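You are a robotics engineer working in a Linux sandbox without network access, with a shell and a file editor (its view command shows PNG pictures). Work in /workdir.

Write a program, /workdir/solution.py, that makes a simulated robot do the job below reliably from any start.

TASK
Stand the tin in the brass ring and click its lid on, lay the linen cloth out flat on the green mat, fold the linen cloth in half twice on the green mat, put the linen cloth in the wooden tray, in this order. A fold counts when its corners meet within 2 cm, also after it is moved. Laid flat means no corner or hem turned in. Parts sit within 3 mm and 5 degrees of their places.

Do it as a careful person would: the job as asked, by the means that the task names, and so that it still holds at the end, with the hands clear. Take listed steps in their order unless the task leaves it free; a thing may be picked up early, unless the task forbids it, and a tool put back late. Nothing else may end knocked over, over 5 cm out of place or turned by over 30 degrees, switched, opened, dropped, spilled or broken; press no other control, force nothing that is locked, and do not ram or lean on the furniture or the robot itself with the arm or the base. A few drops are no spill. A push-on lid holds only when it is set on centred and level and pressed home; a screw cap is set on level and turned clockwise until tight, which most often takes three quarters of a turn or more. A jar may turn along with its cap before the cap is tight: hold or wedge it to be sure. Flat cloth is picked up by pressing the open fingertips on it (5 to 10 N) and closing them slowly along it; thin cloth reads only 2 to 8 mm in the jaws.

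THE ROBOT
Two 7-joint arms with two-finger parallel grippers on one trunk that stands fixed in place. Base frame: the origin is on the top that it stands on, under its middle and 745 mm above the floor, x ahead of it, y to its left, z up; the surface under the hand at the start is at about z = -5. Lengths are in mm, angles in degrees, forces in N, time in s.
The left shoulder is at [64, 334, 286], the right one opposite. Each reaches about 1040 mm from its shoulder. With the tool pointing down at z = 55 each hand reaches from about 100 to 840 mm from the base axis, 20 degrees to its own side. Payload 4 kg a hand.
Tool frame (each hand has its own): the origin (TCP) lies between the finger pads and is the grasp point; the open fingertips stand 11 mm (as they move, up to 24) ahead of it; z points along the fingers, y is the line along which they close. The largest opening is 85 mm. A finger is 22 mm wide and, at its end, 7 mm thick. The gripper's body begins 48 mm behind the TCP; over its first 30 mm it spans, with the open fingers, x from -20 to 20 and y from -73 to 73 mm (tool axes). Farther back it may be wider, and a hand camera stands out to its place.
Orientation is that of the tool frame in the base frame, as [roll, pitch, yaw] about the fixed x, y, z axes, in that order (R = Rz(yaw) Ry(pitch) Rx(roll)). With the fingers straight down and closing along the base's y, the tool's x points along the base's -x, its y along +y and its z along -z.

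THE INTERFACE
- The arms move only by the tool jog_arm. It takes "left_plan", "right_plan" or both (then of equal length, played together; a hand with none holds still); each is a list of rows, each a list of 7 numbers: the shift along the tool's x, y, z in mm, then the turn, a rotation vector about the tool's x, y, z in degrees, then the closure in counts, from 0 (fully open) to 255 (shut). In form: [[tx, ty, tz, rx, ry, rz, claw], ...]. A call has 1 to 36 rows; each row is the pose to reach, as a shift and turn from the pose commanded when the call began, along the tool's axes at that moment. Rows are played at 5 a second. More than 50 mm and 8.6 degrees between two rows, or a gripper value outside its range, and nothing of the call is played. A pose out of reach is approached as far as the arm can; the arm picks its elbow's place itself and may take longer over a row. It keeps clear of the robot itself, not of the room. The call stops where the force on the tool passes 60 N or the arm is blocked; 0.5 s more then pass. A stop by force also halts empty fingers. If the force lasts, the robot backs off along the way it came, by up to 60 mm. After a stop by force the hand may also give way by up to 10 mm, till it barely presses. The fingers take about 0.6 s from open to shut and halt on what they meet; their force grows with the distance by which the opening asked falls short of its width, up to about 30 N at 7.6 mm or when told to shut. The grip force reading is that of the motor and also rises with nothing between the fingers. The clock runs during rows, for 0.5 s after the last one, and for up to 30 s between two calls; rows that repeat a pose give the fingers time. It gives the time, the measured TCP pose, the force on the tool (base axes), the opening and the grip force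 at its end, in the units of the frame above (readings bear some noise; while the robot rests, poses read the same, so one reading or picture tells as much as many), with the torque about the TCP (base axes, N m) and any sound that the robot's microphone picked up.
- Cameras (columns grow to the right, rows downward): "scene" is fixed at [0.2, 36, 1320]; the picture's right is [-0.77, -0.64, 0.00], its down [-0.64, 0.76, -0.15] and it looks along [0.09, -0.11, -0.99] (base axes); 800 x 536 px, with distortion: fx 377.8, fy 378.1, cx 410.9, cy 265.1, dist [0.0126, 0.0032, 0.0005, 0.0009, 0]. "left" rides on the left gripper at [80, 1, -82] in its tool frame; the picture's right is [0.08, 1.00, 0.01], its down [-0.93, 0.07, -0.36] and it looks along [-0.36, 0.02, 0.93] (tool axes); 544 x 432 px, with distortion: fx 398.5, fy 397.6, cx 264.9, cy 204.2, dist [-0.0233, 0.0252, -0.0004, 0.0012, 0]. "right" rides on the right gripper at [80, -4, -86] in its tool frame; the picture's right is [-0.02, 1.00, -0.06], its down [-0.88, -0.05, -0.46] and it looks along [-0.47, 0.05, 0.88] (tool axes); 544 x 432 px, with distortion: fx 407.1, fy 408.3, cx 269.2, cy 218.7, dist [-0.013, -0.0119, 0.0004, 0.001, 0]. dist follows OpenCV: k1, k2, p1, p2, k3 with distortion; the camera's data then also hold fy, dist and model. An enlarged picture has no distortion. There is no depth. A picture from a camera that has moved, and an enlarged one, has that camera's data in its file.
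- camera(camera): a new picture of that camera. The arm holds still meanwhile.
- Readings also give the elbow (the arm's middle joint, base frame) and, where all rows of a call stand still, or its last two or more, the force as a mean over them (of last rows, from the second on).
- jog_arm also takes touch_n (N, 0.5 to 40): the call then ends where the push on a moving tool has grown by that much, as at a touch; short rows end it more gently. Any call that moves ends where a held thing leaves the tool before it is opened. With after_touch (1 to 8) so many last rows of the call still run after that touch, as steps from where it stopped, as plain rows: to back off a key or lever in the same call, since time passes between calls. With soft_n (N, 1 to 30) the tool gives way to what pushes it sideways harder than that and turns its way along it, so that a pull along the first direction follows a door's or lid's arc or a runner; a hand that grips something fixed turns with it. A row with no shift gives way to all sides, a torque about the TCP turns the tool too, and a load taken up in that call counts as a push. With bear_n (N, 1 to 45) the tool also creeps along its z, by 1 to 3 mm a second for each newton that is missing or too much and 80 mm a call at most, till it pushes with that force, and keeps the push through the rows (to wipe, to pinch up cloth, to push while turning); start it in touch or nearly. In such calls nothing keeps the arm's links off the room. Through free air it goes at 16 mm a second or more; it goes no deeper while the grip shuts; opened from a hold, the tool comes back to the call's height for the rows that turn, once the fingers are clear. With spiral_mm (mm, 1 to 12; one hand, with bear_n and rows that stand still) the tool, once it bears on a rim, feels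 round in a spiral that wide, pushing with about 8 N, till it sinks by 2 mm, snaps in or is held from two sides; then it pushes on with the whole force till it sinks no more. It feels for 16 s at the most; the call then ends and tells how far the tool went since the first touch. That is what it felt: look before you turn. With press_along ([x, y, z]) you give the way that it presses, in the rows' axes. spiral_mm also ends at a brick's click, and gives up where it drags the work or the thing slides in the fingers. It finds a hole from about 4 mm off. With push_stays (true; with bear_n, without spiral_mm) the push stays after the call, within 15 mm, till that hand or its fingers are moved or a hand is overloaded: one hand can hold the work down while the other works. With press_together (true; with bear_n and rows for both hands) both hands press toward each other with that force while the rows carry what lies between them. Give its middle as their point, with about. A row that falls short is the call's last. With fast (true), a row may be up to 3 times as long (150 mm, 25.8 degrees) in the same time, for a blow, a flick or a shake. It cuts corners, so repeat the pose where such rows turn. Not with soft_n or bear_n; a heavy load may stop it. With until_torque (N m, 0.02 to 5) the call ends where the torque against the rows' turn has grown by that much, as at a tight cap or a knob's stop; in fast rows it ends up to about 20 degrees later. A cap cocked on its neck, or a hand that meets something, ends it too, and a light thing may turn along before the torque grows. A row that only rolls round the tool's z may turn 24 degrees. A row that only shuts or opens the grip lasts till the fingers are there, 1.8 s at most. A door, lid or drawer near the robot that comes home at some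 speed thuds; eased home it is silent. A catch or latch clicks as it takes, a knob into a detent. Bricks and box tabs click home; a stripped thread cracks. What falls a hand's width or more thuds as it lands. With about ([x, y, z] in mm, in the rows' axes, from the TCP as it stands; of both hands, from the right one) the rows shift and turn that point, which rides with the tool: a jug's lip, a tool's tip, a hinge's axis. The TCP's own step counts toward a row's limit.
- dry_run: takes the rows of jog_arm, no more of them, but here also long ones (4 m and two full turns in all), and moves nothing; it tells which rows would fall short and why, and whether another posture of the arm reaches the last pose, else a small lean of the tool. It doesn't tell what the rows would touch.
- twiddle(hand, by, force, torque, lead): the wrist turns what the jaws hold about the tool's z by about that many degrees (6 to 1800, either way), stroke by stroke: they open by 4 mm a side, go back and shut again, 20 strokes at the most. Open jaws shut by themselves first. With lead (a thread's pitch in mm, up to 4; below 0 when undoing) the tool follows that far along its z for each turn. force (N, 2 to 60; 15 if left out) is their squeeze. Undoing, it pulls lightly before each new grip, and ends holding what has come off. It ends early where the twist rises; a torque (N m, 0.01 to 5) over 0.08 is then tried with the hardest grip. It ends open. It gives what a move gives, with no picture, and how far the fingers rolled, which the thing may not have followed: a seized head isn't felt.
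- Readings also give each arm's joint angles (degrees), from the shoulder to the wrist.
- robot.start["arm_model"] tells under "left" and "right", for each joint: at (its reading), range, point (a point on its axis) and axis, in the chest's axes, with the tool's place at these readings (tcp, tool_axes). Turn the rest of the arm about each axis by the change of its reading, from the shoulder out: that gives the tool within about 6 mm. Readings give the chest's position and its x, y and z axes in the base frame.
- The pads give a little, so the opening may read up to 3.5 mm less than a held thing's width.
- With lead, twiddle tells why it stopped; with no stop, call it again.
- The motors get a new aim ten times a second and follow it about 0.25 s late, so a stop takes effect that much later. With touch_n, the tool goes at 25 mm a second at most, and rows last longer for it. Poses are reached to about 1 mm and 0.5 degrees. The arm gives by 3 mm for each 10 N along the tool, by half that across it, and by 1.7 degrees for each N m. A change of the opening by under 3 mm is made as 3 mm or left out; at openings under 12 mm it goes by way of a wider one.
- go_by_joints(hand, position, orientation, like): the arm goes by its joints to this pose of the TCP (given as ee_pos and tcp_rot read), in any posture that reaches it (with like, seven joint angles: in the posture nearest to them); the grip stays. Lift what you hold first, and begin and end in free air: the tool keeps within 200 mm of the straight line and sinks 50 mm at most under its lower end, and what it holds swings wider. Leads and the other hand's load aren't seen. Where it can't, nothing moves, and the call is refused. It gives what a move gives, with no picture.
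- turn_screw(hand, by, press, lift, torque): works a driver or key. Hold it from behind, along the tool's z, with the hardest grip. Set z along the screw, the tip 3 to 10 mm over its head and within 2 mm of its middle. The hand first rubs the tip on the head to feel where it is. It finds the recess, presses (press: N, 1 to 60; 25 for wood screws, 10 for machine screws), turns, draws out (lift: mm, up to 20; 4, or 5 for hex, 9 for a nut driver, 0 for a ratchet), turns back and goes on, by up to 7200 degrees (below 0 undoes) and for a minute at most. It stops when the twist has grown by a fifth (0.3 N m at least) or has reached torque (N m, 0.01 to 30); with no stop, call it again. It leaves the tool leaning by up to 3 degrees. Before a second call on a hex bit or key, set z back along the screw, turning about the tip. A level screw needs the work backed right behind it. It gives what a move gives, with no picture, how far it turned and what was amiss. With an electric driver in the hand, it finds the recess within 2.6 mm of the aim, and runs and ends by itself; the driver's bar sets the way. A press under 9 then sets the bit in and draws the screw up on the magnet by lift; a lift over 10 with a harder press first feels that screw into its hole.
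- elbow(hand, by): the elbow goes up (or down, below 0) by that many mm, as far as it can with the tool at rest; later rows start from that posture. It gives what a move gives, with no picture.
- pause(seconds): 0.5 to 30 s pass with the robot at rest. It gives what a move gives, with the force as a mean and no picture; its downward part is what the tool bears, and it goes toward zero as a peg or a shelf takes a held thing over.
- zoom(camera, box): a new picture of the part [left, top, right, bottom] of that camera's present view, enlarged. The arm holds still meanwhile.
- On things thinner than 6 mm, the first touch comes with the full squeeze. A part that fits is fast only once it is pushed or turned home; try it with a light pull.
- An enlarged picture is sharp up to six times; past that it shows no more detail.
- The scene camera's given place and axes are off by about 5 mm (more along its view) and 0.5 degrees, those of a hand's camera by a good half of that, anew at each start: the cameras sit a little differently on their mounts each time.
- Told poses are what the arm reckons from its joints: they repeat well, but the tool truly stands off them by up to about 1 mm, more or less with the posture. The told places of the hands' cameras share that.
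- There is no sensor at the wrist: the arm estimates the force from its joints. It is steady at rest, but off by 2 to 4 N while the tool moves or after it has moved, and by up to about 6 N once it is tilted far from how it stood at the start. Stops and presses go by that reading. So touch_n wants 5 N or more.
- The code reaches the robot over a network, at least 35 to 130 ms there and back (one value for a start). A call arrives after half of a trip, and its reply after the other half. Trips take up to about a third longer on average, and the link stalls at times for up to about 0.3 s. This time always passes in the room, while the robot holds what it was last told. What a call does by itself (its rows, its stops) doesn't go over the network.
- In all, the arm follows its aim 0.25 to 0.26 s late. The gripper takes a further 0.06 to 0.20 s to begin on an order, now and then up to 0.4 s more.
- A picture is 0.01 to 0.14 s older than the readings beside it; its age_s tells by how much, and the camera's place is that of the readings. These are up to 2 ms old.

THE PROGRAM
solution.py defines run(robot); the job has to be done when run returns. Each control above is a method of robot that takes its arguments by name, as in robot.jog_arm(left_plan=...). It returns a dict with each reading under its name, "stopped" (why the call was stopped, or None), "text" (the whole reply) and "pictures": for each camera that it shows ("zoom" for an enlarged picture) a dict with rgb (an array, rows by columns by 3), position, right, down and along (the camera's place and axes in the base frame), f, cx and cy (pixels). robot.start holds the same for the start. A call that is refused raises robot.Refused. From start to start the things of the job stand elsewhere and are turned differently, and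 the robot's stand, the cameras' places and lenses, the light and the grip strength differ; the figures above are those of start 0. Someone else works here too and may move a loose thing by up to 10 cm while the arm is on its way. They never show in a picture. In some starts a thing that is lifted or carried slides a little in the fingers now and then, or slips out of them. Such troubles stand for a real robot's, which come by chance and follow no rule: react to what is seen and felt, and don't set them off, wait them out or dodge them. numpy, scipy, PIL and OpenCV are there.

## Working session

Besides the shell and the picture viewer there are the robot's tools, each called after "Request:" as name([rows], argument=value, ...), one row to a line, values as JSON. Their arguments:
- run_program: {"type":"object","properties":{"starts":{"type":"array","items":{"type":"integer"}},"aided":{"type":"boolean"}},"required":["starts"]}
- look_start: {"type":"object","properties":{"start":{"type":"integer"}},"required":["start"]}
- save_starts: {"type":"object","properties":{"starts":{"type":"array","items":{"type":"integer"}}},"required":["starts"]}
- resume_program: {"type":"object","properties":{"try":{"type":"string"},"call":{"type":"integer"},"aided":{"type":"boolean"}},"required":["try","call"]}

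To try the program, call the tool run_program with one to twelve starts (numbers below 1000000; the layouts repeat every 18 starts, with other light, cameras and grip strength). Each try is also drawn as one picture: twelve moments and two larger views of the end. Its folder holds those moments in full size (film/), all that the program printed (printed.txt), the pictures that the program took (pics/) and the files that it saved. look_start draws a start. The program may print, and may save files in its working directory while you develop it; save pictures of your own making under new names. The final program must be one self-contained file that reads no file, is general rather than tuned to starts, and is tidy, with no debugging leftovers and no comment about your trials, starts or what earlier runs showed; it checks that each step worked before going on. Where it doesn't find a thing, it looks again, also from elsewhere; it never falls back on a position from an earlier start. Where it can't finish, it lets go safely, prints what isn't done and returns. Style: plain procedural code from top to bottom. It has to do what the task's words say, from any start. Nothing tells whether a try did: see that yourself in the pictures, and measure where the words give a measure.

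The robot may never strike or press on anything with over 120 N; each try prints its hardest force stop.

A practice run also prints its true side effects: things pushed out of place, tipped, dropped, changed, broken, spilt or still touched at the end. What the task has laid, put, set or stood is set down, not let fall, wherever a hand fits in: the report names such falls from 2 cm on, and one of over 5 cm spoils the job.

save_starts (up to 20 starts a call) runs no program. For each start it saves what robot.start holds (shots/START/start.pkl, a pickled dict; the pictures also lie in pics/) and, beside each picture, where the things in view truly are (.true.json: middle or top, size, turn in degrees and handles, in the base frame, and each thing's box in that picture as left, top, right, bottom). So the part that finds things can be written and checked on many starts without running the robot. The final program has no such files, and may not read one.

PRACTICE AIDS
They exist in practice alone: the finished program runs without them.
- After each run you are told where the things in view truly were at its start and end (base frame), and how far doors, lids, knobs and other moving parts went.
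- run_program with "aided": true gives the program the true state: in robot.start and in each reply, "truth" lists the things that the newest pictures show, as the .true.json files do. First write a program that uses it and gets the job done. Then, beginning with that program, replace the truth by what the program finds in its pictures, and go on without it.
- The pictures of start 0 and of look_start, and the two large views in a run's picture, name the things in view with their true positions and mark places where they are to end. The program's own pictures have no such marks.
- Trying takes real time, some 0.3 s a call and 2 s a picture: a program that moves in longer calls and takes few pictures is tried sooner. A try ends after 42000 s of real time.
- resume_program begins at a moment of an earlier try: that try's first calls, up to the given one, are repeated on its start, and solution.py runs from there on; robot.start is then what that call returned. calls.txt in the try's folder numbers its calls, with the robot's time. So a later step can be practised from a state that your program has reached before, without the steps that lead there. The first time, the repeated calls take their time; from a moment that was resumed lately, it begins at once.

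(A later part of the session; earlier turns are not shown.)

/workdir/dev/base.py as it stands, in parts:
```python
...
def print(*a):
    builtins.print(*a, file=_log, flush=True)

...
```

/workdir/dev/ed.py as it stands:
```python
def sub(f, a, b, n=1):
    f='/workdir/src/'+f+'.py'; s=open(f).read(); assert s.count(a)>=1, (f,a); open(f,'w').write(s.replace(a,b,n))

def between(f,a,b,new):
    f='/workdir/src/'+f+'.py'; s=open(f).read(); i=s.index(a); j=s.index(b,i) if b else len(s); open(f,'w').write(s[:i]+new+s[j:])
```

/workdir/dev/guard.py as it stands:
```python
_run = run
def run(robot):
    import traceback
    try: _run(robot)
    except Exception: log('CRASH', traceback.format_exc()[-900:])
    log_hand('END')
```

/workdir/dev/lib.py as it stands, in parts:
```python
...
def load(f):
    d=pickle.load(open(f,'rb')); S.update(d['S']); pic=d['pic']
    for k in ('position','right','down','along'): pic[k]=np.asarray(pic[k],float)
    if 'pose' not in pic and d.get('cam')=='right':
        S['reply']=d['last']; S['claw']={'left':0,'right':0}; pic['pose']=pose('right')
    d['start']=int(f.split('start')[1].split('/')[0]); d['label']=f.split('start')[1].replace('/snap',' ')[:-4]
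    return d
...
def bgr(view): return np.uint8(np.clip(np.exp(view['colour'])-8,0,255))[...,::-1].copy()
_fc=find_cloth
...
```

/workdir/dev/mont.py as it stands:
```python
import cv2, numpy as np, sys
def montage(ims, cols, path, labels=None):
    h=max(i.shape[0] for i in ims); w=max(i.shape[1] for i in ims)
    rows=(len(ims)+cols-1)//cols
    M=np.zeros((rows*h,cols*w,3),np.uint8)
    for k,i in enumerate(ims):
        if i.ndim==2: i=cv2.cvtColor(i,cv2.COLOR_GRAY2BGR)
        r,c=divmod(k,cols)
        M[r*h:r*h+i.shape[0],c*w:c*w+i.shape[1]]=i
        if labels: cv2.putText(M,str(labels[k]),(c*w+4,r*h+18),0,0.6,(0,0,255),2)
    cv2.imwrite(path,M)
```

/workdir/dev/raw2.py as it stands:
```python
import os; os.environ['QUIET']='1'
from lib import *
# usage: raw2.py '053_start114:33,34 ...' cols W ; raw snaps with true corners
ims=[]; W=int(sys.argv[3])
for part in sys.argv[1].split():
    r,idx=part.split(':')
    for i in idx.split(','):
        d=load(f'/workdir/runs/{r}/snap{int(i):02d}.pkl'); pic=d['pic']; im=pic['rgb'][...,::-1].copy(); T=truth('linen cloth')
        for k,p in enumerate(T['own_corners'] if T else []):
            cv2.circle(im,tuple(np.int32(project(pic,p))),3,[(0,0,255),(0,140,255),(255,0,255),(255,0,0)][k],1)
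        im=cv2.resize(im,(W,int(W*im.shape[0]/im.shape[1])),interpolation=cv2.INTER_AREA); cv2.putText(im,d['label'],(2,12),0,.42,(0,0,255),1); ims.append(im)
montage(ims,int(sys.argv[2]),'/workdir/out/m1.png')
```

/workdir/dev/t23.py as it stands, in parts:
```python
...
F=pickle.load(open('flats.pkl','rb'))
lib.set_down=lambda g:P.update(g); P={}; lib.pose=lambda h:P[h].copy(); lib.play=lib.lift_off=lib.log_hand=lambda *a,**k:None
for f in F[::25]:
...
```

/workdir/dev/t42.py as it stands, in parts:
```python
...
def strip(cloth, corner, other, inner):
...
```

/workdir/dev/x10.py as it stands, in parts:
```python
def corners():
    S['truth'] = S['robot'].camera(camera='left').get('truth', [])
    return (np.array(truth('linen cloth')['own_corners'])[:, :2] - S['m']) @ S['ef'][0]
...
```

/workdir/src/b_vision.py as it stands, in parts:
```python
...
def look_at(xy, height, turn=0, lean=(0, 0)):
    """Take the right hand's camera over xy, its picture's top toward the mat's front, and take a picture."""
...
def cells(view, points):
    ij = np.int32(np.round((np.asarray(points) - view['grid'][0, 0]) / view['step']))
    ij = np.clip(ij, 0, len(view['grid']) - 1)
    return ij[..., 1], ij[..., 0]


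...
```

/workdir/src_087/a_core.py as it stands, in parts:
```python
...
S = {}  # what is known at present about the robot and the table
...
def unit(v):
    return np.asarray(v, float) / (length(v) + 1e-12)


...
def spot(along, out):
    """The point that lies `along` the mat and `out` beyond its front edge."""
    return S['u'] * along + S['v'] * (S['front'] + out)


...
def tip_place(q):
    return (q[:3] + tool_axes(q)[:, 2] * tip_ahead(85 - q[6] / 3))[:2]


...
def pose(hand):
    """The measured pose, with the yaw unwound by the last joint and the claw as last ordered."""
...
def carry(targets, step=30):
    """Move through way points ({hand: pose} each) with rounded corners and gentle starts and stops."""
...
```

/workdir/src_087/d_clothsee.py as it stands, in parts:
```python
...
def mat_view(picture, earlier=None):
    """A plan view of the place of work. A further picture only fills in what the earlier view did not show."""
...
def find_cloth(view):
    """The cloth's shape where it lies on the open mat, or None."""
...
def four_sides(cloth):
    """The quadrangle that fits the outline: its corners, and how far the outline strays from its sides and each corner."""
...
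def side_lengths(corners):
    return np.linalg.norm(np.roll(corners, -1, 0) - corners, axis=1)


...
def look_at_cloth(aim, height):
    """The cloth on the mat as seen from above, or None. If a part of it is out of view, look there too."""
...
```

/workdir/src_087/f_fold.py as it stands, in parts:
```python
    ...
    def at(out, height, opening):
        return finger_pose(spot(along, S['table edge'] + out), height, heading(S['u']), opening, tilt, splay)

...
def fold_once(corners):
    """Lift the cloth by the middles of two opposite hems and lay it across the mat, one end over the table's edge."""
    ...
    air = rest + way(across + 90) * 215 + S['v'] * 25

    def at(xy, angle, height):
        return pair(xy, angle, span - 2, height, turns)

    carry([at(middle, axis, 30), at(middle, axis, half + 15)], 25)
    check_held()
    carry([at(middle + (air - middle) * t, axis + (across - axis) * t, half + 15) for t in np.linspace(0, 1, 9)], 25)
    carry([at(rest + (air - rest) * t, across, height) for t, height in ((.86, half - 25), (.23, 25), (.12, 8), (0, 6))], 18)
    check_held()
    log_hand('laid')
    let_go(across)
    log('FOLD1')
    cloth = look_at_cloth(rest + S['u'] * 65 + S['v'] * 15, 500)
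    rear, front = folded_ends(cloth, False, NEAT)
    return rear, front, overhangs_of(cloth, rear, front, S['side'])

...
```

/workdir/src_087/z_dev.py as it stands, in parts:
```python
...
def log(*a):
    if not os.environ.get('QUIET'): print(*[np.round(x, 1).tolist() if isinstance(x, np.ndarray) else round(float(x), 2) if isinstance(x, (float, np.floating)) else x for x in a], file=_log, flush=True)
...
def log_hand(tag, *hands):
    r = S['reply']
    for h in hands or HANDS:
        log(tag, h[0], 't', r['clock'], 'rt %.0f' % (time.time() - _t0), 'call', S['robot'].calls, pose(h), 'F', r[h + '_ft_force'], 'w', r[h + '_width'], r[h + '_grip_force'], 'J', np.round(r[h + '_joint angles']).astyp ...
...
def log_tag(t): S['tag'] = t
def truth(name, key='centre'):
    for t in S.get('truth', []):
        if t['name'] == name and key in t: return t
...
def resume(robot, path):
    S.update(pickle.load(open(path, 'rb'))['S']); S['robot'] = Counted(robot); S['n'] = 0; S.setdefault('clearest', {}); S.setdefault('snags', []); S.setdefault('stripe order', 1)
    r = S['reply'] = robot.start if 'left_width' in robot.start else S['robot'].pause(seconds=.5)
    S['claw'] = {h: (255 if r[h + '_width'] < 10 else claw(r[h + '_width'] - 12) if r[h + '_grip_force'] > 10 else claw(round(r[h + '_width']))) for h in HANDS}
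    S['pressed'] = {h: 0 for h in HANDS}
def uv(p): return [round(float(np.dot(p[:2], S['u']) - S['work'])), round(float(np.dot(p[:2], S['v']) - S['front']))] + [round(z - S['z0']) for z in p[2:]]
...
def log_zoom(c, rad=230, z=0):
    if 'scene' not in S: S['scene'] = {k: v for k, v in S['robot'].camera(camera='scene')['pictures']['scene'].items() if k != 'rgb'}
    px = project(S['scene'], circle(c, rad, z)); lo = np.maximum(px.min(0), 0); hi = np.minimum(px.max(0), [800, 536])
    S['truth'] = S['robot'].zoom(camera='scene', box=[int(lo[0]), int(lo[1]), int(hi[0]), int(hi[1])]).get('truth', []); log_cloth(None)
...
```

```bash
cd /workdir/dev && cat b.sh x28.py variants.txt; for s in 198 199 203 206 207 209; do echo == $s; grep -B8 '^FOLD1' ../runs/087_start$s/log.txt | grep -E '^(down l|laid l)' | cut -c1-60;  grep -B14 '^FOLD1' ../runs/087_start$s/log.txt | grep snap; done
```

```text
#!/bin/sh
# usage: b.sh xN state args
cd /workdir; (cat src/*.py; echo "STATE='/workdir/runs/$2.pkl'; ARGS=($3,)"; cat dev/$1.py dev/guard.py) > solution.py
def variant():
    n = len([d for d in os.listdir('/workdir/runs') if d[:3].isdigit() and int(d[:3]) >= ARGS[0] and os.path.exists('/workdir/runs/%s/film.png' % d)])
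    V = eval(open('/workdir/dev/variants.txt').read())[n]; log('VARIANT', V); return V
def run(robot):
    V = variant()
    resume(robot, '/workdir/runs/%s.pkl' % V['s'])
    src = open('/workdir/src/f_fold.py').read()
    src = src.replace("""    if play({'left': plans['left'][1], 'right': [around[-1]['right']] * 10 + plans['right'][1]}):""",
      """    play({'left': plans['left'][1]}); log_hand('leftshut'); log_peek('left')
    if play({'right': plans['right'][1]}):""").replace("log_peek('right'); log_peek('left')", "log_peek('right')")
    for a, b in V.get('r', []):
        assert a in src, a
        src = src.replace(a, b)
    exec(src, globals())
    d = pickle.load(open('/workdir/runs/%s.pkl' % V['s'], 'rb'))
    cloth = find_cloth(mat_view(d['pic'])); log('CLOTH 1 top 0', [uv(p) for p in pickle.load(open('/workdir/runs/%s%02d.pkl' % (V['s'][:-2], int(V['s'][-2:]) - 1), 'rb'))['S']['truth'] if p['name'] == 'linen cloth' for p in p['own_corners']]); log('FOLD1'); log_cloth(cloth)
    ends = folded_ends(cloth, False, (-30, 30))
    ends = fold_again(*ends, overhangs_of(cloth, *ends, S['side']))
    if V.get('all'):
        front, overhangs = slide_to_edge(*ends); survey_tray('lid on the tin'); put_in_tray(front, overhangs)
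[dict(s='079_start185/snap31', all=1, r=[("(-9.5, 7.5), (-18, 10)","(-30,30),(-30,30)")]),
]
== 198
down l t 769.0 rt 1022 call 324 [211.2, 21.3, 18.5, 137.2, 0
laid l t 789.7 rt 1103 call 328 [541.6, 6.0, 25.5, 46.6, -0.
down l t 1194.4 rt 1784 call 504 [217.9, 26.3, 18.8, 131.0, 
laid l t 1214.8 rt 1859 call 508 [542.0, 5.7, 25.5, 46.0, 0.
  snap 40 cloth call 315 t 747.8
  snap 41 cloth call 317 t 749.7
  snap 57 cloth call 495 t 1174.2
  snap 58 cloth call 497 t 1176.0
== 199
down l t 647.8 rt 904 call 267 [185.1, 27.2, 16.5, 138.1, -0
laid l t 678.1 rt 1004 call 271 [513.5, -1.2, 23.1, 41.5, -0
down l t 2034.1 rt 3095 call 812 [196.0, 40.4, 16.1, 134.5, 
laid l t 2059.0 rt 3203 call 816 [513.1, -1.9, 22.9, 41.6, 0
  snap 36 cloth call 260 t 627.7
  snap 78 cloth call 805 t 2014.5
== 203
down l t 1490.2 rt 2739 call 594 [216.3, -60.7, 17.1, 130.5,
laid l t 1515.6 rt 2809 call 598 [527.4, -116.5, 22.2, 38.2,
down l t 2274.9 rt 3924 call 899 [220.2, -64.8, 16.9, 130.9,
laid l t 2300.1 rt 4010 call 903 [527.4, -116.9, 22.7, 37.9,
down l t 2701.6 rt 4553 call 1067 [218.4, -64.7, 16.6, 130.7
laid l t 2731.6 rt 4623 call 1071 [527.7, -116.5, 22.8, 38.2
  snap 51 cloth call 587 t 1471.4
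  snap 71 cloth call 892 t 2255.9
  snap 83 cloth call 1060 t 2682.9
== 206
down l t 985.6 rt 1505 call 395 [219.1, -68.3, 18.7, 124.2, 
laid l t 1006.1 rt 1575 call 399 [520.6, -159.4, 24.5, 31.3,
  snap 51 cloth call 386 t 962.7
  snap 52 cloth call 388 t 964.9
== 207
down l t 1288.2 rt 1933 call 545 [278.4, -53.2, 22.8, 119.5,
laid l t 1304.1 rt 1976 call 549 [572.2, -158.9, 28.2, 28.6,
  snap 70 cloth call 536 t 1266.2
  snap 71 cloth call 538 t 1268.3
== 209
down l t 735.9 rt 1072 call 294 [245.7, -44.1, 14.2, 126.9, 
laid l t 765.5 rt 1164 call 298 [558.8, -110.3, 20.9, 35.9, 
  snap 35 cloth call 287 t 717.5
```

```bash
cd /workdir/dev && cat > x29.py <<'E'
def variant():
    n = len([d for d in os.listdir('/workdir/runs') if d[:3].isdigit() and int(d[:3]) >= ARGS[0] and os.path.exists('/workdir/runs/%s/film.png' % d)])
    V = eval(open('/workdir/dev/variants.txt').read())[n]; log('VARIANT', V); return V
def see(tag):
    log('AT', tag); log_zoom((tip_place(pose('left')) + tip_place(pose('right'))) / 2 + S['u'] * 50, 230, 60)
def run(robot):
    V = variant()
    resume(robot, '/workdir/runs/%s.pkl' % V['s']); S['leeway'] = 99
    src = open('/workdir/src/f_fold.py').read()
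    line = [l for l in src.split('\n') if '(.86, half - 25)' in l][0]
    src = src.replace(line, """    for path in PATHS(half):
        carry([at(rest + unit(air - rest) * d, across, height) for d, height in path], STEP); see(path[-1])""")
    src = src.replace("    for path in PATHS", "    see('air')\n    for path in PATHS")
    for a, b in V.get('r', []):
        assert a in src, a
        src = src.replace(a, b)
    globals().update(PATHS=eval('lambda h: ' + V['p']), STEP=V.get('step', 18))
    exec(src, globals())
    cloth = look_at_cloth(spot(S['work'], -200), 570); corners = four_sides(cloth)[0]
    S['side'] = side_lengths(corners).mean()
    fold_once(corners)
E
cat > variants.txt <<'E'
[dict(s='087_start206/snap52', p='[[(186,h-25)],[(140,104)],[(95,65)],[(50,25)],[(26,8),(0,6)],[(100,100),(170,h+15),(216,h+15)],[(186,h-25),(50,25),(26,8),(0,6)]]'),
]
E
cat > t48.py <<'E'
import glob,sys,numpy as np
for r in sum([sorted(glob.glob(f'/workdir/runs/{p}_*')) for p in sys.argv[1].split(',')],[]):
    tag=None; order=None
    for l in open(r+'/log.txt'):
        if l.startswith('VARIANT'): print(r[-12:],l[8:].strip())
        elif l.startswith('down l') and not order: order=[np.argmax(P[:,:2]@d) for d in ([-1,1],[-1,-1],[1,-1],[1,1])]
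        elif l.startswith(('AT','FOLD')): tag=l.strip().replace('np.float64','')[:22]
        elif l.startswith(('CRASH','MISHAP')) or 'Error' in l: print(l.strip())
        elif l.startswith('CLOTH'):
            P=np.array(eval(l[l.index('[['):]))
            if tag: Q=P[order]; print('  ',tag.ljust(22),'L2',Q[1],'L1-L2',Q[0]-Q[1],'| L3',Q[2],'L4-L3',Q[3]-Q[2])
            tag=None
E
sh b.sh x29 x 88
```

```text
(no output)
```

Request:
resume_program(try="087_start206", call=388, aided=true)

```text
start 206: the program ran to its end; ended at 1041 s after 37 calls; force stops 0; side effects: none; picture: runs/088_start206/film.png
truly, at the start (base frame, mm): wooden tray middle [542.0, -462.0, 7.0], turned 127.0 degrees; wax tin middle [521.0, -484.0, 16.0], turned 127.0 degrees; tin lid middle [478.0, -411.0, 7.0], turned 127.0 degrees; linen cloth middle [301.0, -586.0, 16.0], its own corners [[329.0, -569.0, -4.0], [347.0, -467.0, 3.0], [199.0, -608.0, -4.0], [257.0, -715.0, -4.0]], 31% lying open; green mat top [81.0, -131.0, -5.0], turned 123.0 degrees; wooden tray top [518.0, -432.0, 2.0], turned 127.0 degrees; letter i block middle [512.0, -685.0, 6.0], turned 83.0 degrees; star block middle [597.0, -746.0, 8.0], turned 101.0 degrees
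truly, at the end (base frame, mm): wooden tray middle [542.0, -462.0, 7.0], turned 127.0 degrees; wax tin middle [591.0, -560.0, 16.0], turned -163.0 degrees; tin lid middle [591.0, -560.0, 28.0], turned 128.0 degrees; linen cloth middle [354.0, -181.0, -3.0], its own corners [[165.0, -200.0, -4.0], [455.0, -26.0, -5.0], [459.0, -34.0, -13.0], [194.0, -209.0, -4.0]], 50% lying open; green mat top [81.0, -131.0, -5.0], turned 123.0 degrees; wooden tray top [519.0, -432.0, 2.0], turned 127.0 degrees
```

```bash
cd /workdir/dev && python3 t48.py 088; ls ../runs/088*/pics | grep png; cat pics.py | head -20
```

```text
088_start206 {'s': '087_start206/snap52', 'p': '[[(186,h-25)],[(140,104)],[(95,65)],[(50,25)],[(26,8),(0,6)],[(100,100),(170,h+15),(216,h+15)],[(186,h-25),(50,25),(26,8),(0,6)]]'}
   AT air                 L2 [ 139 -280   32] L1-L2 [-20   3   7] | L3 [135  55  34] L4-L3 [-7 -2 -2]
   AT (186, (145.23715291 L2 [ 114 -285    2] L1-L2 [-23   6  -1] | L3 [102  47  -5] L4-L3 [-7 -1  0]
   AT (140, 104)          L2 [ 112 -289    1] L1-L2 [-21  17   0] | L3 [108  32 -20] L4-L3 [-11   2  -2]
   AT (95, 65)            L2 [ 111 -291    1] L1-L2 [-18  16   0] | L3 [106  37 -15] L4-L3 [-14  -2  -4]
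   AT (50, 25)            L2 [ 119 -300    1] L1-L2 [-33  19   0] | L3 [105  36  -6] L4-L3 [-15  -2  -5]
   AT (0, 6)              L2 [  73 -308    1] L1-L2 [-23  18   0] | L3 [62 30  0] L4-L3 [-9 -2 -9]
   AT (216, (185.23715291 L2 [ 136 -282   34] L1-L2 [-15  13  13] | L3 [129  54  34] L4-L3 [-9 -1 -2]
   AT (0, 6)              L2 [  72 -307    1] L1-L2 [-23  19   0] | L3 [59 31  1] L4-L3 [ -9  -1 -10]
   FOLD1                  L2 [  72 -307    1] L1-L2 [-23  19   0] | L3 [59 31  0] L4-L3 [-9 -1 -8]
438_right.png
440_right.png
442_right.png
454_scene.png
455_zoom.png
457_zoom.png
459_zoom.png
461_zoom.png
463_zoom.png
465_zoom.png
467_zoom.png
469_zoom.png
476_right.png
import sys,cv2,glob,numpy as np
sys.path.insert(0,'/workdir/dev')
from mont import montage
ims=[];W=int(sys.argv[3])
for part in sys.argv[1].split():
    r,idx=part.split(':')
    for i in idx.split(','):
        for f in sorted(glob.glob(f'/workdir/runs/{r}/pics/{i}*.png')):
            im=cv2.imread(f); im=cv2.resize(im,(W,int(W*im.shape[0]/im.shape[1])),interpolation=cv2.INTER_AREA); cv2.putText(im,f.split('start')[1].replace('/pics/',' ')[:-4],(2,12),0,.42,(0,0,255),1); ims.append(im)
montage(ims,int(sys.argv[2]),'/workdir/out/m1.png')
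```

```bash
cd /workdir/dev && python3 pics.py '088_start206:442,455,457,459,461,463,465,467' 4 420
```

```text
(no output)
```

View /workdir/out/m1.png

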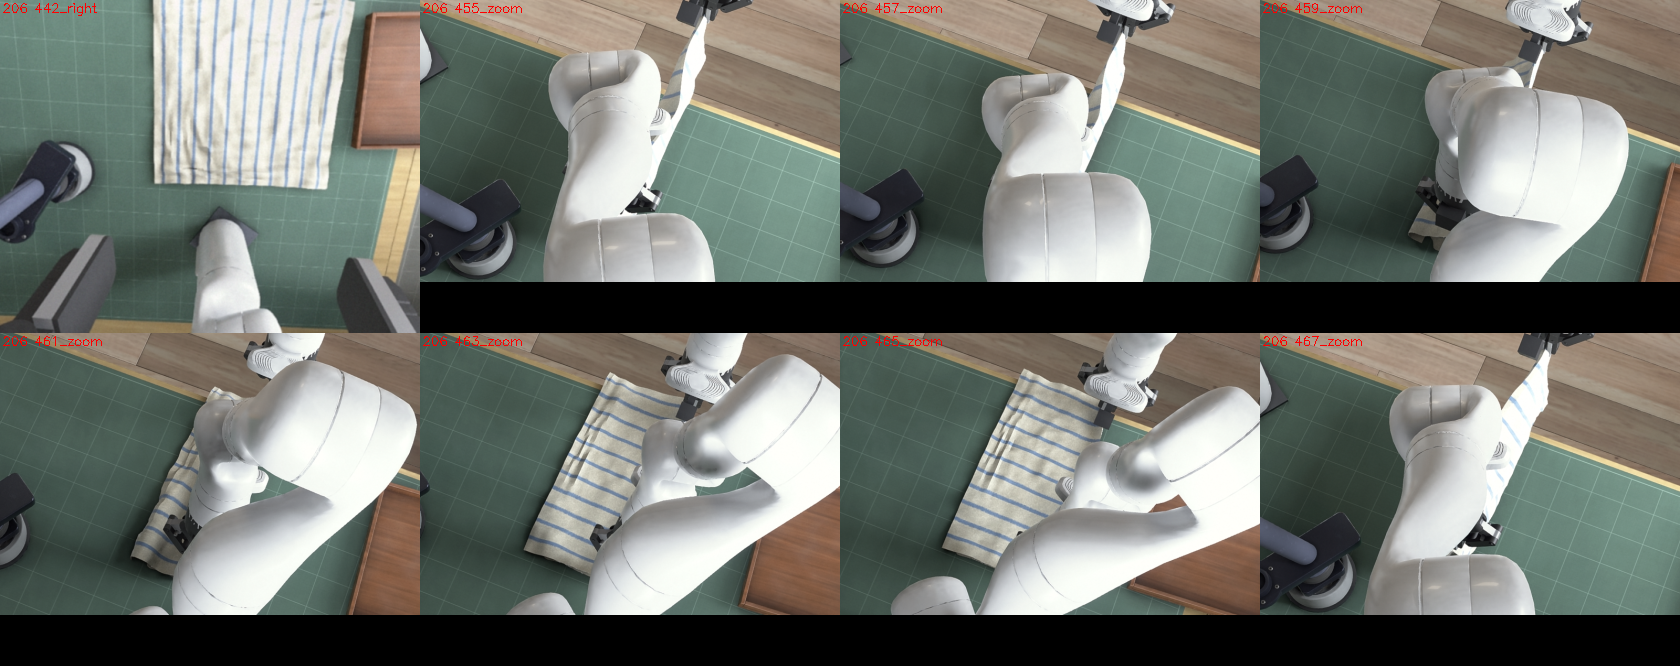

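```bash
cd /workdir/dev && cat > t49.py <<'E'
import glob,sys,re,numpy as np
rows=[]
for r in sum([sorted(glob.glob(f'/workdir/runs/{p}_*')) for p in sys.argv[1].split(',')],[]):
    tag=None; order=None; hist=[]
    for l in open(r+'/log.txt'):
        if l.startswith('FOLD1'):
            order=[np.argmax(P[:,:2]@d) for d in ([-1,1],[-1,-1],[1,-1],[1,1])]; tag='one'; row=dict(run=r.split('/')[-1].replace('_start',' '),flat=P[order],open=op,hist=''.join(hist)[-12:]); rows.append(row); hist=[]
        elif l.startswith('FOLD2'): tag='two'
        elif l.startswith('TRAY'): tag='tray'
        elif l.startswith('span'): hist.append(l.split()[2])
        elif l.startswith('smooth'): hist.append('s')
        elif l.startswith('square'): hist.append('q')
        elif l.startswith('CLOTH'):
            P=np.array(eval(l[l.index('[['):])); op=float(l.split()[1])
            if tag and order: row[tag]=P[order]
            tag=None
if __name__=='__main__':
  for x in sorted([x for x in rows if 'one' in x],key=lambda x:x['open']):
    Q=x['one']; F=x['flat']; G=lambda Q:'G%2d z%2d'%(np.linalg.norm(Q[:,None]-Q,axis=-1).max(),np.ptp(Q[:,2]))
    print(x['run'],'%.2f'%x['open'],'z %2d %2d %2d %2d'%tuple(F[:,2]),'| L1 %3d %3d L4 %3d %3d %3d |'%(*(Q[0]-Q[1])[:2],*(Q[3]-Q[2])),G(x['two']) if 'two' in x else ' '*7,G(x['tray']) if 'tray' in x else ' '*7,x['hist'])
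E
python3 t49.py 063,078,079,087
```

```text
078 170 0.94 z  3  7  6  1 | L1  -6  -7 L4  -5   4  -3 | G21 z15         ssssqqqIssss
078 170 0.94 z 24  2  1  2 | L1 -14  -6 L4  -9   1   2 | G22 z19         sqsIssssssqq
078 167 0.95 z  3  0  2  0 | L1   1  -4 L4  -1  -5  -2 | G18 z 5         ggO
078 177 0.95 z  6 10  1  2 | L1  -8   4 L4   4  -5  -6 | G16 z11 G13 z12 IIsss
063 144 0.96 z  2  4  2  1 | L1  -9  -2 L4 -11   0  -7 | G19 z10         gOsssssOs
078 170 0.96 z  3  6  1  7 | L1 -16  -4 L4  -6  -2  -4 | G29 z 8         sssssIssssss
079 195 0.96 z  1 11  1  1 | L1   1   2 L4  -3   1  -4 | G12 z10 G10 z 8 ggggOsssq
087 198 0.96 z  0  7 17  4 | L1 -18   0 L4  -3   2 -19 |                 gIOssssssqqq
087 198 0.96 z  0  2  6  7 | L1   0   4 L4 -19   0 -15 | G24 z19 G18 z13 IIgsssssq
087 203 0.96 z  0  3  0  0 | L1 -15 -11 L4  -5  -4  -8 |                 ssssssOsssss
087 209 0.96 z  0  2  3 11 | L1  -1   8 L4  -8  -7 -17 | G25 z19 G21 z14 gssssIssssss
063 151 0.97 z  0  3  0 11 | L1  -7  -2 L4 -10  -1 -11 | G13 z 9 G11 z 9 OssssssOssqq
063 160 0.97 z  1  0 10  0 | L1  -5   4 L4  -2   1 -15 | G10 z 6 G13 z 5 gggIIss
078 167 0.97 z  1  2  0  4 | L1 -12  -5 L4  -5  -4  -5 | G20 z 8         gOsssqq
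078 167 0.97 z  2  1  2  3 | L1  -7  -6 L4  -1  -2  -4 | G19 z11 G18 z10 sssqqqIssqqq
078 168 0.97 z  4  4  0  0 | L1  -7   0 L4  -6  -3  -2 |                 ggggsssssI
078 172 0.97 z 17  3  5  1 | L1  -8  -2 L4  -6  -3  -2 | G23 z 6 G23 z 4 gOsssssqqIqq
078 174 0.97 z  1  9  1  4 | L1  -2   1 L4  -6   5  -7 | G17 z 7 G17 z 8 ggOss
078 175 0.97 z  0 16  8  0 | L1  -1 -13 L4  -5  -5 -10 |                 OIggOssssssq
078 177 0.97 z  1  9  5  2 | L1  -6   2 L4   3  -4 -11 |                 sssssqIssqqq
079 185 0.97 z  0 16  3  0 | L1  -6  -3 L4 -18   1  -2 | G22 z 6         gOIq
079 185 0.97 z  0 10  3  0 | L1  -4  -5 L4  -2  -1  -1 | G21 z11         ssqIssssssqq
079 187 0.97 z 10  1 19  1 | L1 -19  20 L4  -6  10 -16 | G27 z 9         gOsssssssqqq
079 192 0.97 z  7  4  1  6 | L1  -8  -5 L4  -3  -2  -1 | G15 z 9 G11 z 5 sIssssqqIssq
087 199 0.97 z  3  6  2  0 | L1  -3  -2 L4 -19  -2   1 | G26 z 5         gOOssssq
087 203 0.97 z  1 11  0 11 | L1  -1   3 L4  -8   0  -7 |                 ssssqqqIsssO
087 203 0.97 z  0  1  0  1 | L1 -24   4 L4  -7  -4  -7 |                 gOsssssssqq
087 207 0.97 z 15  3  0  4 | L1 -17   2 L4 -14  -7  -3 | G20 z10 G18 z10 sssssIsssssq
063 144 0.98 z  2  0  3  3 | L1 -11   5 L4  -4  -5  -6 | G27 z 9 G31 z 6 ssssssssIssq
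063 146 0.98 z  1  5  1  1 | L1  -5  -5 L4  -3   5  -2 | G 9 z 5 G 8 z 3 gOssss
063 147 0.98 z  1  0  0  0 | L1  -1  -4 L4  -5   7   0 |                 ggIOssssss
063 150 0.98 z  3 -1  7 -1 | L1  -5   0 L4  -1   5  -9 | G11 z 9 G 9 z 6 gOsssssq
063 155 0.98 z  1  0  1  0 | L1 -16  -8 L4  -2  -5  -1 |                 gOssssssqqI
063 158 0.98 z  0  0  1  3 | L1  -4   0 L4  -6  -5  -4 | G10 z 6 G 9 z 7 gIIOssss
078 145 0.98 z  2  1  1  1 | L1  -2 -18 L4  -5  -3  -7 |                 ssssIssssOss
078 162 0.98 z  0  0  0  2 | L1  -4   5 L4  -2  -6  -9 |                 gggggIs
078 162 0.98 z  0  3  1  0 | L1  -4   2 L4  -5   1  -1 | G10 z 3 G10 z 4 sqIssssqssqI
078 168 0.98 z  0  5  4  0 | L1  -5   6 L4 -13   0 -10 | G19 z 2 G13 z 2 sIssssssqqIs
078 172 0.98 z  8  1  9  2 | L1  -7  -9 L4  -2   2 -15 | G25 z17         gsssssIsssqs
078 175 0.98 z 10  2  0  0 | L1  -1   0 L4 -15   5   2 | G27 z 2         sssIssssqOss
078 175 0.98 z  4  0  0 10 | L1  -3   7 L4  -9   9  -6 |                 ggOsss
078 179 0.98 z  1  1  6  1 | L1  -1   4 L4 -11   5  -2 | G10 z 2 G 8 z 3 gOsssssq
079 180 0.98 z  0 10  1  2 | L1 -36  -2 L4 -32  -8  -7 | G41 z24 G249 z17 gggggIggIsss
079 182 0.98 z  1  1  5 16 | L1  -6  -5 L4  -2   0  -6 | G23 z23 G22 z21 gggggOsssssq
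079 186 0.98 z  4  5  0  2 | L1 -12  -5 L4   2  -5  -1 | G24 z14 G20 z11 gIssssqIq
079 187 0.98 z  5  1  8  1 | L1  -2   2 L4  -6  -2  -6 | G13 z 6         IssssssssqIs
079 188 0.98 z  1  2  1  8 | L1  -5  -4 L4  -6  -6 -11 | G17 z13 G16 z 9 sssssqOIssqq
079 193 0.98 z  9  1  4  1 | L1  -2   0 L4   2   1  -7 |                 ggggOssssssq
079 193 0.98 z  4  1  4  1 | L1  -6  -4 L4  -2  -1  -7 |                 ggOss
079 197 0.98 z  1  7  1  1 | L1 -12  -2 L4  -7  -6  -9 | G14 z 8 G14 z 5 gggOOsssssq
087 200 0.98 z  1  1  4  1 | L1  -2  -6 L4  -3   0  -7 | G17 z 6 G12 z 2 gggggOsssssq
087 201 0.98 z  4  4  0  0 | L1  -5   1 L4  -9   6  -4 | G10 z 6 G 9 z 4 ggOsss
087 205 0.98 z  6  0  8  0 | L1   0   0 L4  -7   3 -11 | G 6 z 4 G 7 z 3 gOs
063 147 0.99 z  1  0  0  0 | L1  -2  -5 L4  -5   5   0 | G23 z 3         Is
063 153 0.99 z  0  2  0  4 | L1  -3  -1 L4  -6   1  -2 | G15 z 9 G12 z 4 gggO
078 148 0.99 z  0  0 10  0 | L1  -9  -4 L4  -1  -6 -11 | G11 z 3 G11 z 3 ggOsssq
078 168 0.99 z  0  6  2  0 | L1  -6   2 L4   0  -3 -13 |                 gggggggOqqq
078 179 0.99 z  1 12  1  4 | L1   0   2 L4  -3   1  -7 | G19 z 8 G17 z 8 ggssssssOssq
079 183 0.99 z  5  0  4  0 | L1  -1  -6 L4  -5   0 -10 | G16 z 8 G52 z 8 gggggggOsq
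079 185 0.99 z  0  0  0  4 | L1   1   2 L4 -18  -2  -3 | G17 z10         ggggOssssssI
079 193 0.99 z  1  4  1  4 | L1  -8   4 L4 -12   4  -2 | G23 z 9         ggggIssssssq
087 199 0.99 z  1  0  0  0 | L1  -4  -6 L4  -5   0   2 | G17 z16 G13 z12 sOssqsIssqOq
087 204 0.99 z  0  3  0  2 | L1  -2   2 L4  -9   0  -1 | G 9 z 6 G14 z 6 ggggggggggOs
087 208 0.99 z  1  5  5  1 | L1  -4  -4 L4  -8   0  -6 | G18 z11 G16 z 8 sqqIsssssqOq
063 155 1.00 z  0  2  0  0 | L1  -5  -1 L4 -17   1   3 | G14 z 6 G10 z 4 ggsOsq
063 161 1.00 z  1  1  1  1 | L1  -3  -1 L4  -5  -5  -4 | G210 z 9 G198 z14 gggggOss
078 145 1.00 z 13  1  1  1 | L1 -24  15 L4 -13  -4  -1 | G38 z 4         sssssqqOsssq
078 145 1.00 z 11  4  1  1 | L1   1  -1 L4  -9  -4   1 | G16 z 4 G13 z 4 ggggOssq
078 165 1.00 z  0  0  5  0 | L1  -6  -1 L4  -5   0  -3 |                 gOsss
079 180 1.00 z  1  0  0  0 | L1  -3   2 L4  -4   0  -1 | G 7 z 4 G 9 z 4 ggOq
079 193 1.00 z  2  2  1  3 | L1   0   0 L4  -8   9  -9 | G13 z11         ggO
079 197 1.00 z  6  3  1  4 | L1   0   0 L4  -6  -2  -5 | G13 z 5         gO
087 204 1.00 z  0  6  0  0 | L1  -2  -4 L4  -2  -5  -4 | G16 z 7         gggOssssssqI
087 204 1.00 z  2  0  3  0 | L1   0   1 L4  -4  -2  -9 |                 ggOsssq
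087 206 1.00 z  9  1  4  2 | L1 -22  22 L4 -13   2 -15 | G31 z 4 G31 z 5 ggOssssqIssq
```

```bash
cd /workdir/dev && cat > t50.py <<'E'
import glob,sys,re,numpy as np
for r in sum([sorted(glob.glob(f'/workdir/runs/{p}')) for p in sys.argv[1].split(',')],[]):
    out=[]; act=''; last=None
    for l in open(r+'/log.txt'):
        if l.startswith('FOLD1'): out.append('FOLD')
        elif l.startswith('span'): act+=l.split()[2]
        elif l.startswith('smooth'):
            c=np.array(eval(l[7:l.index(']')+1])); act+='s%d'%np.argmin(np.linalg.norm(P[:,:2]-c,axis=1))
        elif l.startswith('NOTE unreach'): act=act[:-2]
        elif l.startswith('square'): act+='q'
        elif l.startswith('CLOTH'):
            P=np.array(eval(l[l.index('[['):])); op=float(l.split()[1])
            if op>.92:
                a,b=(P[1]-P[0])[:2],(P[2]-P[0])[:2]; front=P[:,1]>P[:,1].mean()
                out.append('%s%s[%s]'%(act[-4:],'+' if a[0]*b[1]-a[1]*b[0]>0 else '-',' '.join('%d%s'%(z,'f'*int(f)) for z,f in zip(P[:,2],front)))); act=''
    print(r[-12:],' '.join(out))
E
python3 t50.py '087*206,087*207,087*209,078*145,078*172,079*182,079*187'
```

```text
087_start206 gggO+[1 4 3f 13f] s3+[1 4 3f 9f] s3+[1 4 3f 9f] s0+[1 5 3f 9f] q+[1 5 2f 9f] I+[1 4 2f 9f] s3+[1 3 2f 9f] s3+[1 4 2f 9f] q+[1 4 2f 9f] FOLD
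087_start207 gOs1-[0 14 8f 0f] s1-[0 13 10f 0f] s3s0-[2 15 9f 0f] s2-[2 15 4f 0f] -[1 14 4f 0f] s2-[1 15 3f 0f] s3-[1 15 4f 0f] I-[3 14f 4f 0] s1-[3 13f 3f 0] s1-[3 15f 4f 0] s3-[3 15f 4f 0] s0-[3 15f 4f 0] s2-[3 15f 4f 0] q-[3 15f 4f 0] FOLD
087_start209 3s0I-[14f 3 0 0f] s0-[11f 3 0 0f] s3-[11f 3 1 0f] s0-[11f 3 0 0f] s3-[11f 3 0 0f] s2-[11f 3 2 0f] FOLD
078_start145 gO-[1 1f 1f 1] s0-[1 1f 1f 1] s1-[1 1f 1f 1] s1-[1 2f 1f 1] O-[1 2f 1f 1] s0-[1 1f 1f 1] s1-[1 1f 1f 1] I-[1 1f 1f 1] s2-[1 1f 1f 1] s0-[1 1f 1f 1] O-[1f 1f 1 1] s3-[1f 1f 1 1] s3-[2f 1f 1 1] FOLD 3qqO+[1 1 1f 14f] +[1 1 1f 14f] s3+[1 1 1f 14f] s3+[1 1 1f 13f] q+[1 1 1f 13f] FOLD gggO+[6 1 1f 12f] s3+[5 1 1f 10f] s3+[5 1 1f 10f] q+[3 1 1f 11f] +[4 1 1f 11f] FOLD
078_start172 Os2I-[7 1f 15f 1] -[6 1f 15f 1] s2-[6 1f 14f 1] O-[6 1f 14f 1] s2-[6 2f 12f 1] I-[7 1f 13f 1] s2-[7 2f 12f 1] s1-[6 1f 13f 1] s3s3-[8f 1f 14 1] s1-[8f 2f 14 1] I-[8f 1f 8 1] q-[8f 2f 9 1] FOLD ggOq+[1 2f 2f 3] I+[4 1 3f 6f] s3+[4 1 3f 3f] O+[1 1 1f 1f] s3+[1 1 1f 2f] q+[1 1 1f 2f] ggO+[1f 19 1 2f] s0+[1f 18 1 2f] q+[1f 16 1 3f] q+[1f 9 1 3f] I+[1f 13f 2 3] +[1f 12f 2 3] q+[1f 16f 2 5] q+[1f 17f 3 5] FOLD
079_start182 gggO-[4f 17f 6 1] s1-[4f 15f 6 1] s1-[1f 15f 6 1] s3-[1f 15f 4 1] s2-[1f 16f 5 1] q-[1f 16f 5 1] FOLD
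079_start187 s1s1+[1f 5f 1 22] s2+[1f 4f 1 22] s2+[1f 4f 2 21] q+[1f 5f 4 22] I+[1f 5f 1 8] s1+[1f 5f 1 8] FOLD gggO+[1 20 1f 11f] s1+[1 16 1f 11f] s3+[1 16 1f 11f] s3+[1 16 1f 10f] s2+[1 16 1f 10f] s0+[1 16 1f 9f] s0+[1 16 1f 10f] q+[1 17 1f 10f] q+[1 19 1f 10f] q+[1 19 1f 10f] FOLD ggO+[1f 10f 3 10] s0+[1f 10f 4 10] s1+[1f 9f 4 10] O+[1f 10f 3 10] s0+[1f 10f 3 10]
```

```bash
cd /workdir/dev && cat > e34.py <<'E'
from ed import sub, between
sub('d_clothsee','''def look_at_cloth(aim, height):''','''def front_corner_height(corners):
    """How high the flat cloth's front corners stand at most, from how they shift between views from left and right."""
    front = corners[np.argsort(corners @ S['v'])[2:]]
    places, slopes = [], []
    for slant in (30, -30):
        log_tag('slant')
        view = find_cloth(mat_view(look_at(front.mean(0) - S['v'] * 15, 300, lean=S['u'] * slant)))
        if view is None:
            return 0
        eye = view['picture']['position']
        places.append(np.array([view['edge'][np.argmax(view['edge'] @ (corner - front.mean(0) + S['v'] * 60))] for corner in front]))
        slopes.append((places[-1] - eye[:2]) / (eye[2] - view['z']))
    heights = view['z'] - S['z0'] + ((places[0] - places[1]) @ S['u']) / ((slopes[0] - slopes[1]) @ S['u'])
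    log('NOTE', 'heights', heights, log_heights(front))
    return heights.max()


def look_at_cloth(aim, height):''')
sub('z_dev','def log_corner(','''def log_heights(front):
    t = truth('linen cloth')
    if t: P = np.array(t['own_corners']); return [round(P[np.argmin(np.linalg.norm(P[:, :2] - k, axis=1)), 2] - S['z0']) for k in front]
def log_corner(''')
sub('f_fold',"max(-9.5 - excess.min(), max(excess.max(), wavy + 2, blunt.max() + 1) - allowed) > S['leeway']","max(-excess.min() - 2, excess.max(), wavy + 2, blunt.max() + 1) > allowed + S['leeway']")
E
python3 e34.py; cat > x30.py <<'E'
def run(robot):
    resume(robot, STATE)
    cloth = look_at_cloth(spot(S['work'], -200), 570); corners = four_sides(cloth)[0]
    front_corner_height(corners); log_hand('x', 'right')
    for c in corners[np.argsort(corners @ S['v'])[2:]]:
        d = S['u'] * np.sign((c - corners.mean(0)) @ S['u'])
        for s in (-15, 40):
            look_at(c, 190, lean=d * s); log_hand('x', 'right')
E
sh b.sh x30 087_start206/snap52 0
```

```text
(no output)
```

Request:
resume_program(try="087_start206", call=388, aided=true)

```text
start 206: the program ran to its end; ended at 1008 s after 19 calls; force stops 0; side effects: none; picture: runs/089_start206/film.png
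truly, at the start (base frame, mm): wooden tray middle [542.0, -462.0, 7.0], turned 127.0 degrees; wax tin middle [521.0, -484.0, 16.0], turned 127.0 degrees; tin lid middle [478.0, -411.0, 7.0], turned 127.0 degrees; linen cloth middle [301.0, -586.0, 16.0], its own corners [[329.0, -569.0, -4.0], [347.0, -467.0, 3.0], [199.0, -608.0, -4.0], [257.0, -715.0, -4.0]], 31% lying open; green mat top [81.0, -131.0, -5.0], turned 123.0 degrees; wooden tray top [518.0, -432.0, 2.0], turned 127.0 degrees; letter i block middle [512.0, -685.0, 6.0], turned 83.0 degrees; star block middle [597.0, -746.0, 8.0], turned 101.0 degrees
truly, at the end (base frame, mm): wooden tray middle [542.0, -462.0, 7.0], turned 127.0 degrees; wax tin middle [591.0, -560.0, 16.0], turned -163.0 degrees; tin lid middle [591.0, -560.0, 28.0], turned 128.0 degrees; linen cloth middle [313.0, -195.0, -4.0], its own corners [[269.0, -429.0, -4.0], [80.0, -152.0, -1.0], [357.0, 36.0, -3.0], [544.0, -243.0, 4.0]], 100% lying open; green mat top [81.0, -131.0, -5.0], turned 123.0 degrees; wooden tray top [519.0, -432.0, 2.0], turned 127.0 degrees
```

```bash
cd /workdir/dev && cat ../runs/089*/log.txt | cut -c1-220; python3 raw2.py '089_start206:3,4,5,6,7,8' 3 544
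```

```text
  snap 1 cloth call 2 t 967.0
  snap 2 cloth call 4 t 969.4
CLOTH 1.0 top 9 [[-176, -346, 1], [159, -352, 4], [164, -17, 2], [-171, -14, 9]]
   true [335.0, 335.0, 332.0, 336.0] skew 0 z [2.0, 4.0, 1.0, 9.0]
   seen [339.0, 341.0, 335.0, 340.0] skew -5 0 wavy 3.1 blunt 4.6 hidden 0 [[170, -18], [164, -355], [-177, -348], [-173, -8]]
  snap 3 slant call 6 t 974.6
  snap 4 slant call 8 t 982.2
x r t 982.2 rt 11 call 8 [337.9, -36.2, 209.0, 213.0, 33.8, -17.7, 0.0] F [1.1, -0.4, -3.0] w 85.2 0.1 J [75, 24, 1, 110, 42, 63, -66]
  snap 5 slant call 10 t 984.5
x r t 984.5 rt 13 call 10 [303.5, 29.0, 88.6, 213.3, 25.3, -5.1, 0.0] F [1.9, -0.6, -1.3] w 85.2 0.1 J [74, 34, 0, 114, 44, 38, -77]
  snap 6 slant call 13 t 994.4
x r t 994.4 rt 18 call 13 [373.8, -69.1, 98.5, 213.3, -4.8, 41.1, 0.0] F [-2.4, -2.0, 0.4] w 85.2 0.0 J [8, 35, -1, 126, -72, 43, 89]
  snap 7 slant call 16 t 997.6
x r t 997.6 rt 20 call 16 [529.4, -296.6, 84.6, 213.1, 9.2, 20.3, 0.0] F [-0.7, -2.0, 0.6] w 85.2 0.0 J [-11, 36, -1, 109, -38, 36, 74]
  snap 8 slant call 19 t 1007.4
x r t 1007.4 rt 24 call 19 [462.9, -190.4, 108.8, 213.1, 39.0, -25.9, 0.0] F [2.1, -0.2, -0.9] w 85.2 0.1 J [51, 37, 0, 127, 81, 48, -91]
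END l t 1007.4 rt 24 call 19 [450.0, 400.1, 230.4, 123.3, -0.1, -0.1, 0.0] F [1.9, -2.8, -1.4] w 85.2 0.0 J [-10, 16, 1, 102, 0, 62, 67]
END r t 1007.4 rt 24 call 19 [462.9, -190.4, 108.8, 213.1, 39.0, -25.9, 0.0] F [2.1, -0.2, -0.9] w 85.2 0.1 J [51, 37, 0, 127, 81, 48, -91]
```

View /workdir/out/m1.png

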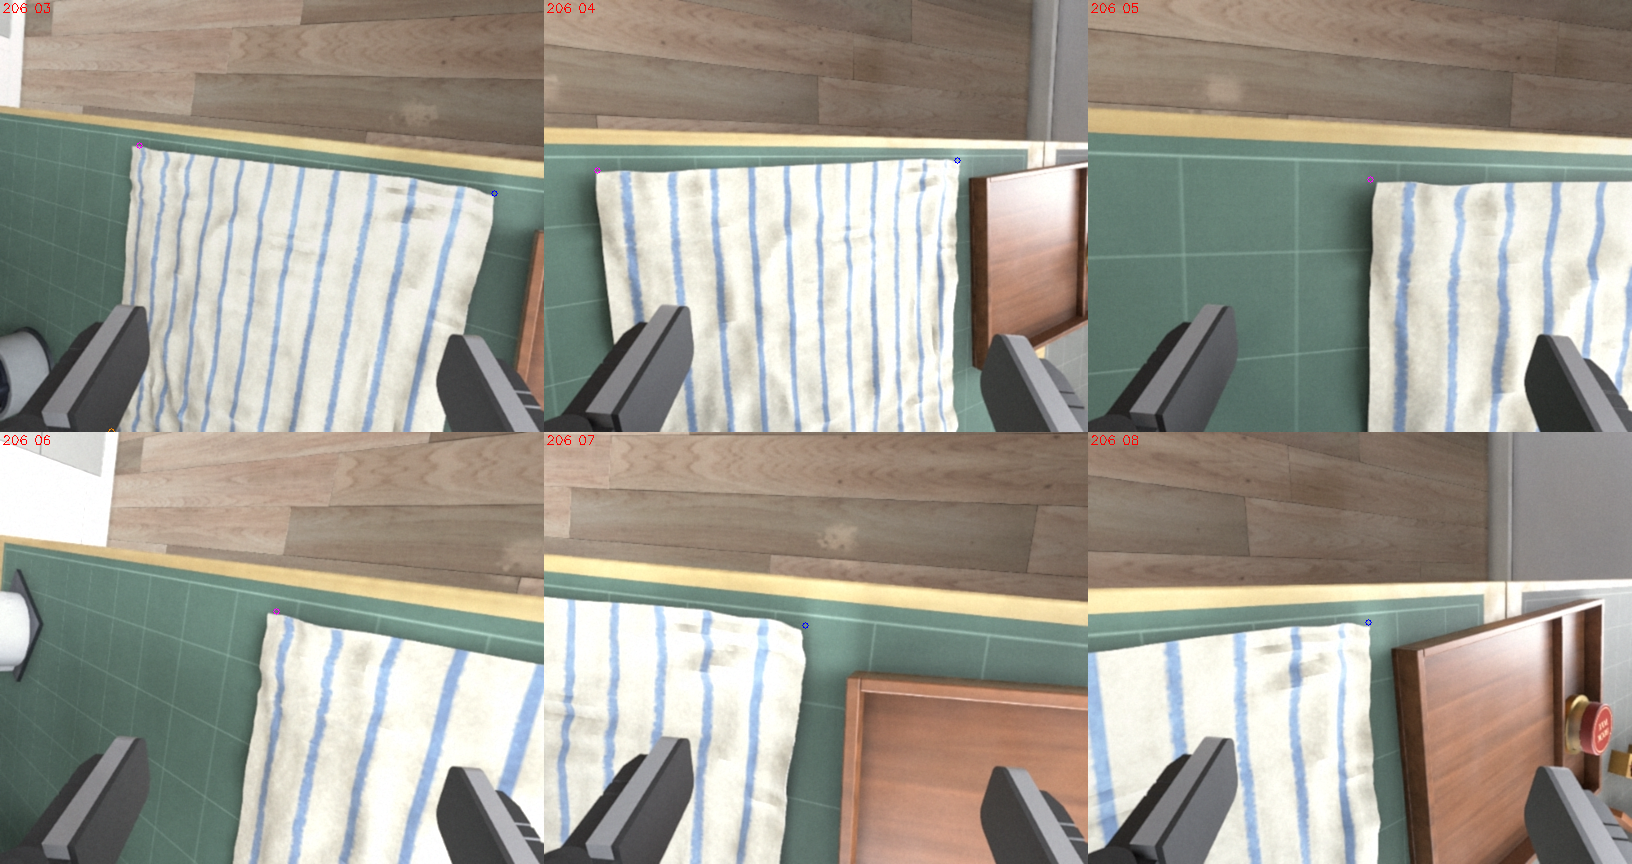

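```bash
cd /workdir/dev && cat > t51.py <<'E'
import lib
from lib import *
ims=[]
for n in range(3,9):
    d=load('/workdir/runs/089_start206/snap%02d.pkl'%n); v=mat_view(d['pic']); c=lib._fc(v); im=bgr(v); im[~v['free']]//=3
    print(n,c is not None,v['free'].sum(),uv(d['pic']['position']))
    if c is not None: im[cells(c,c['edge'])]=(0,0,255)
    ims.append(cv2.resize(im,(540,540)))
montage(ims,3,'/workdir/out/m1.png')
E
python3 t51.py
```

```text
3 True 129822 [-171, -19, 300]
4 False 92748 [168, -20, 299]
5 True 31287 [220, -14, 190]
6 True 61033 [15, -8, 190]
7 True 20049 [-223, -5, 190]
8 True 20804 [-18, 1, 190]
```

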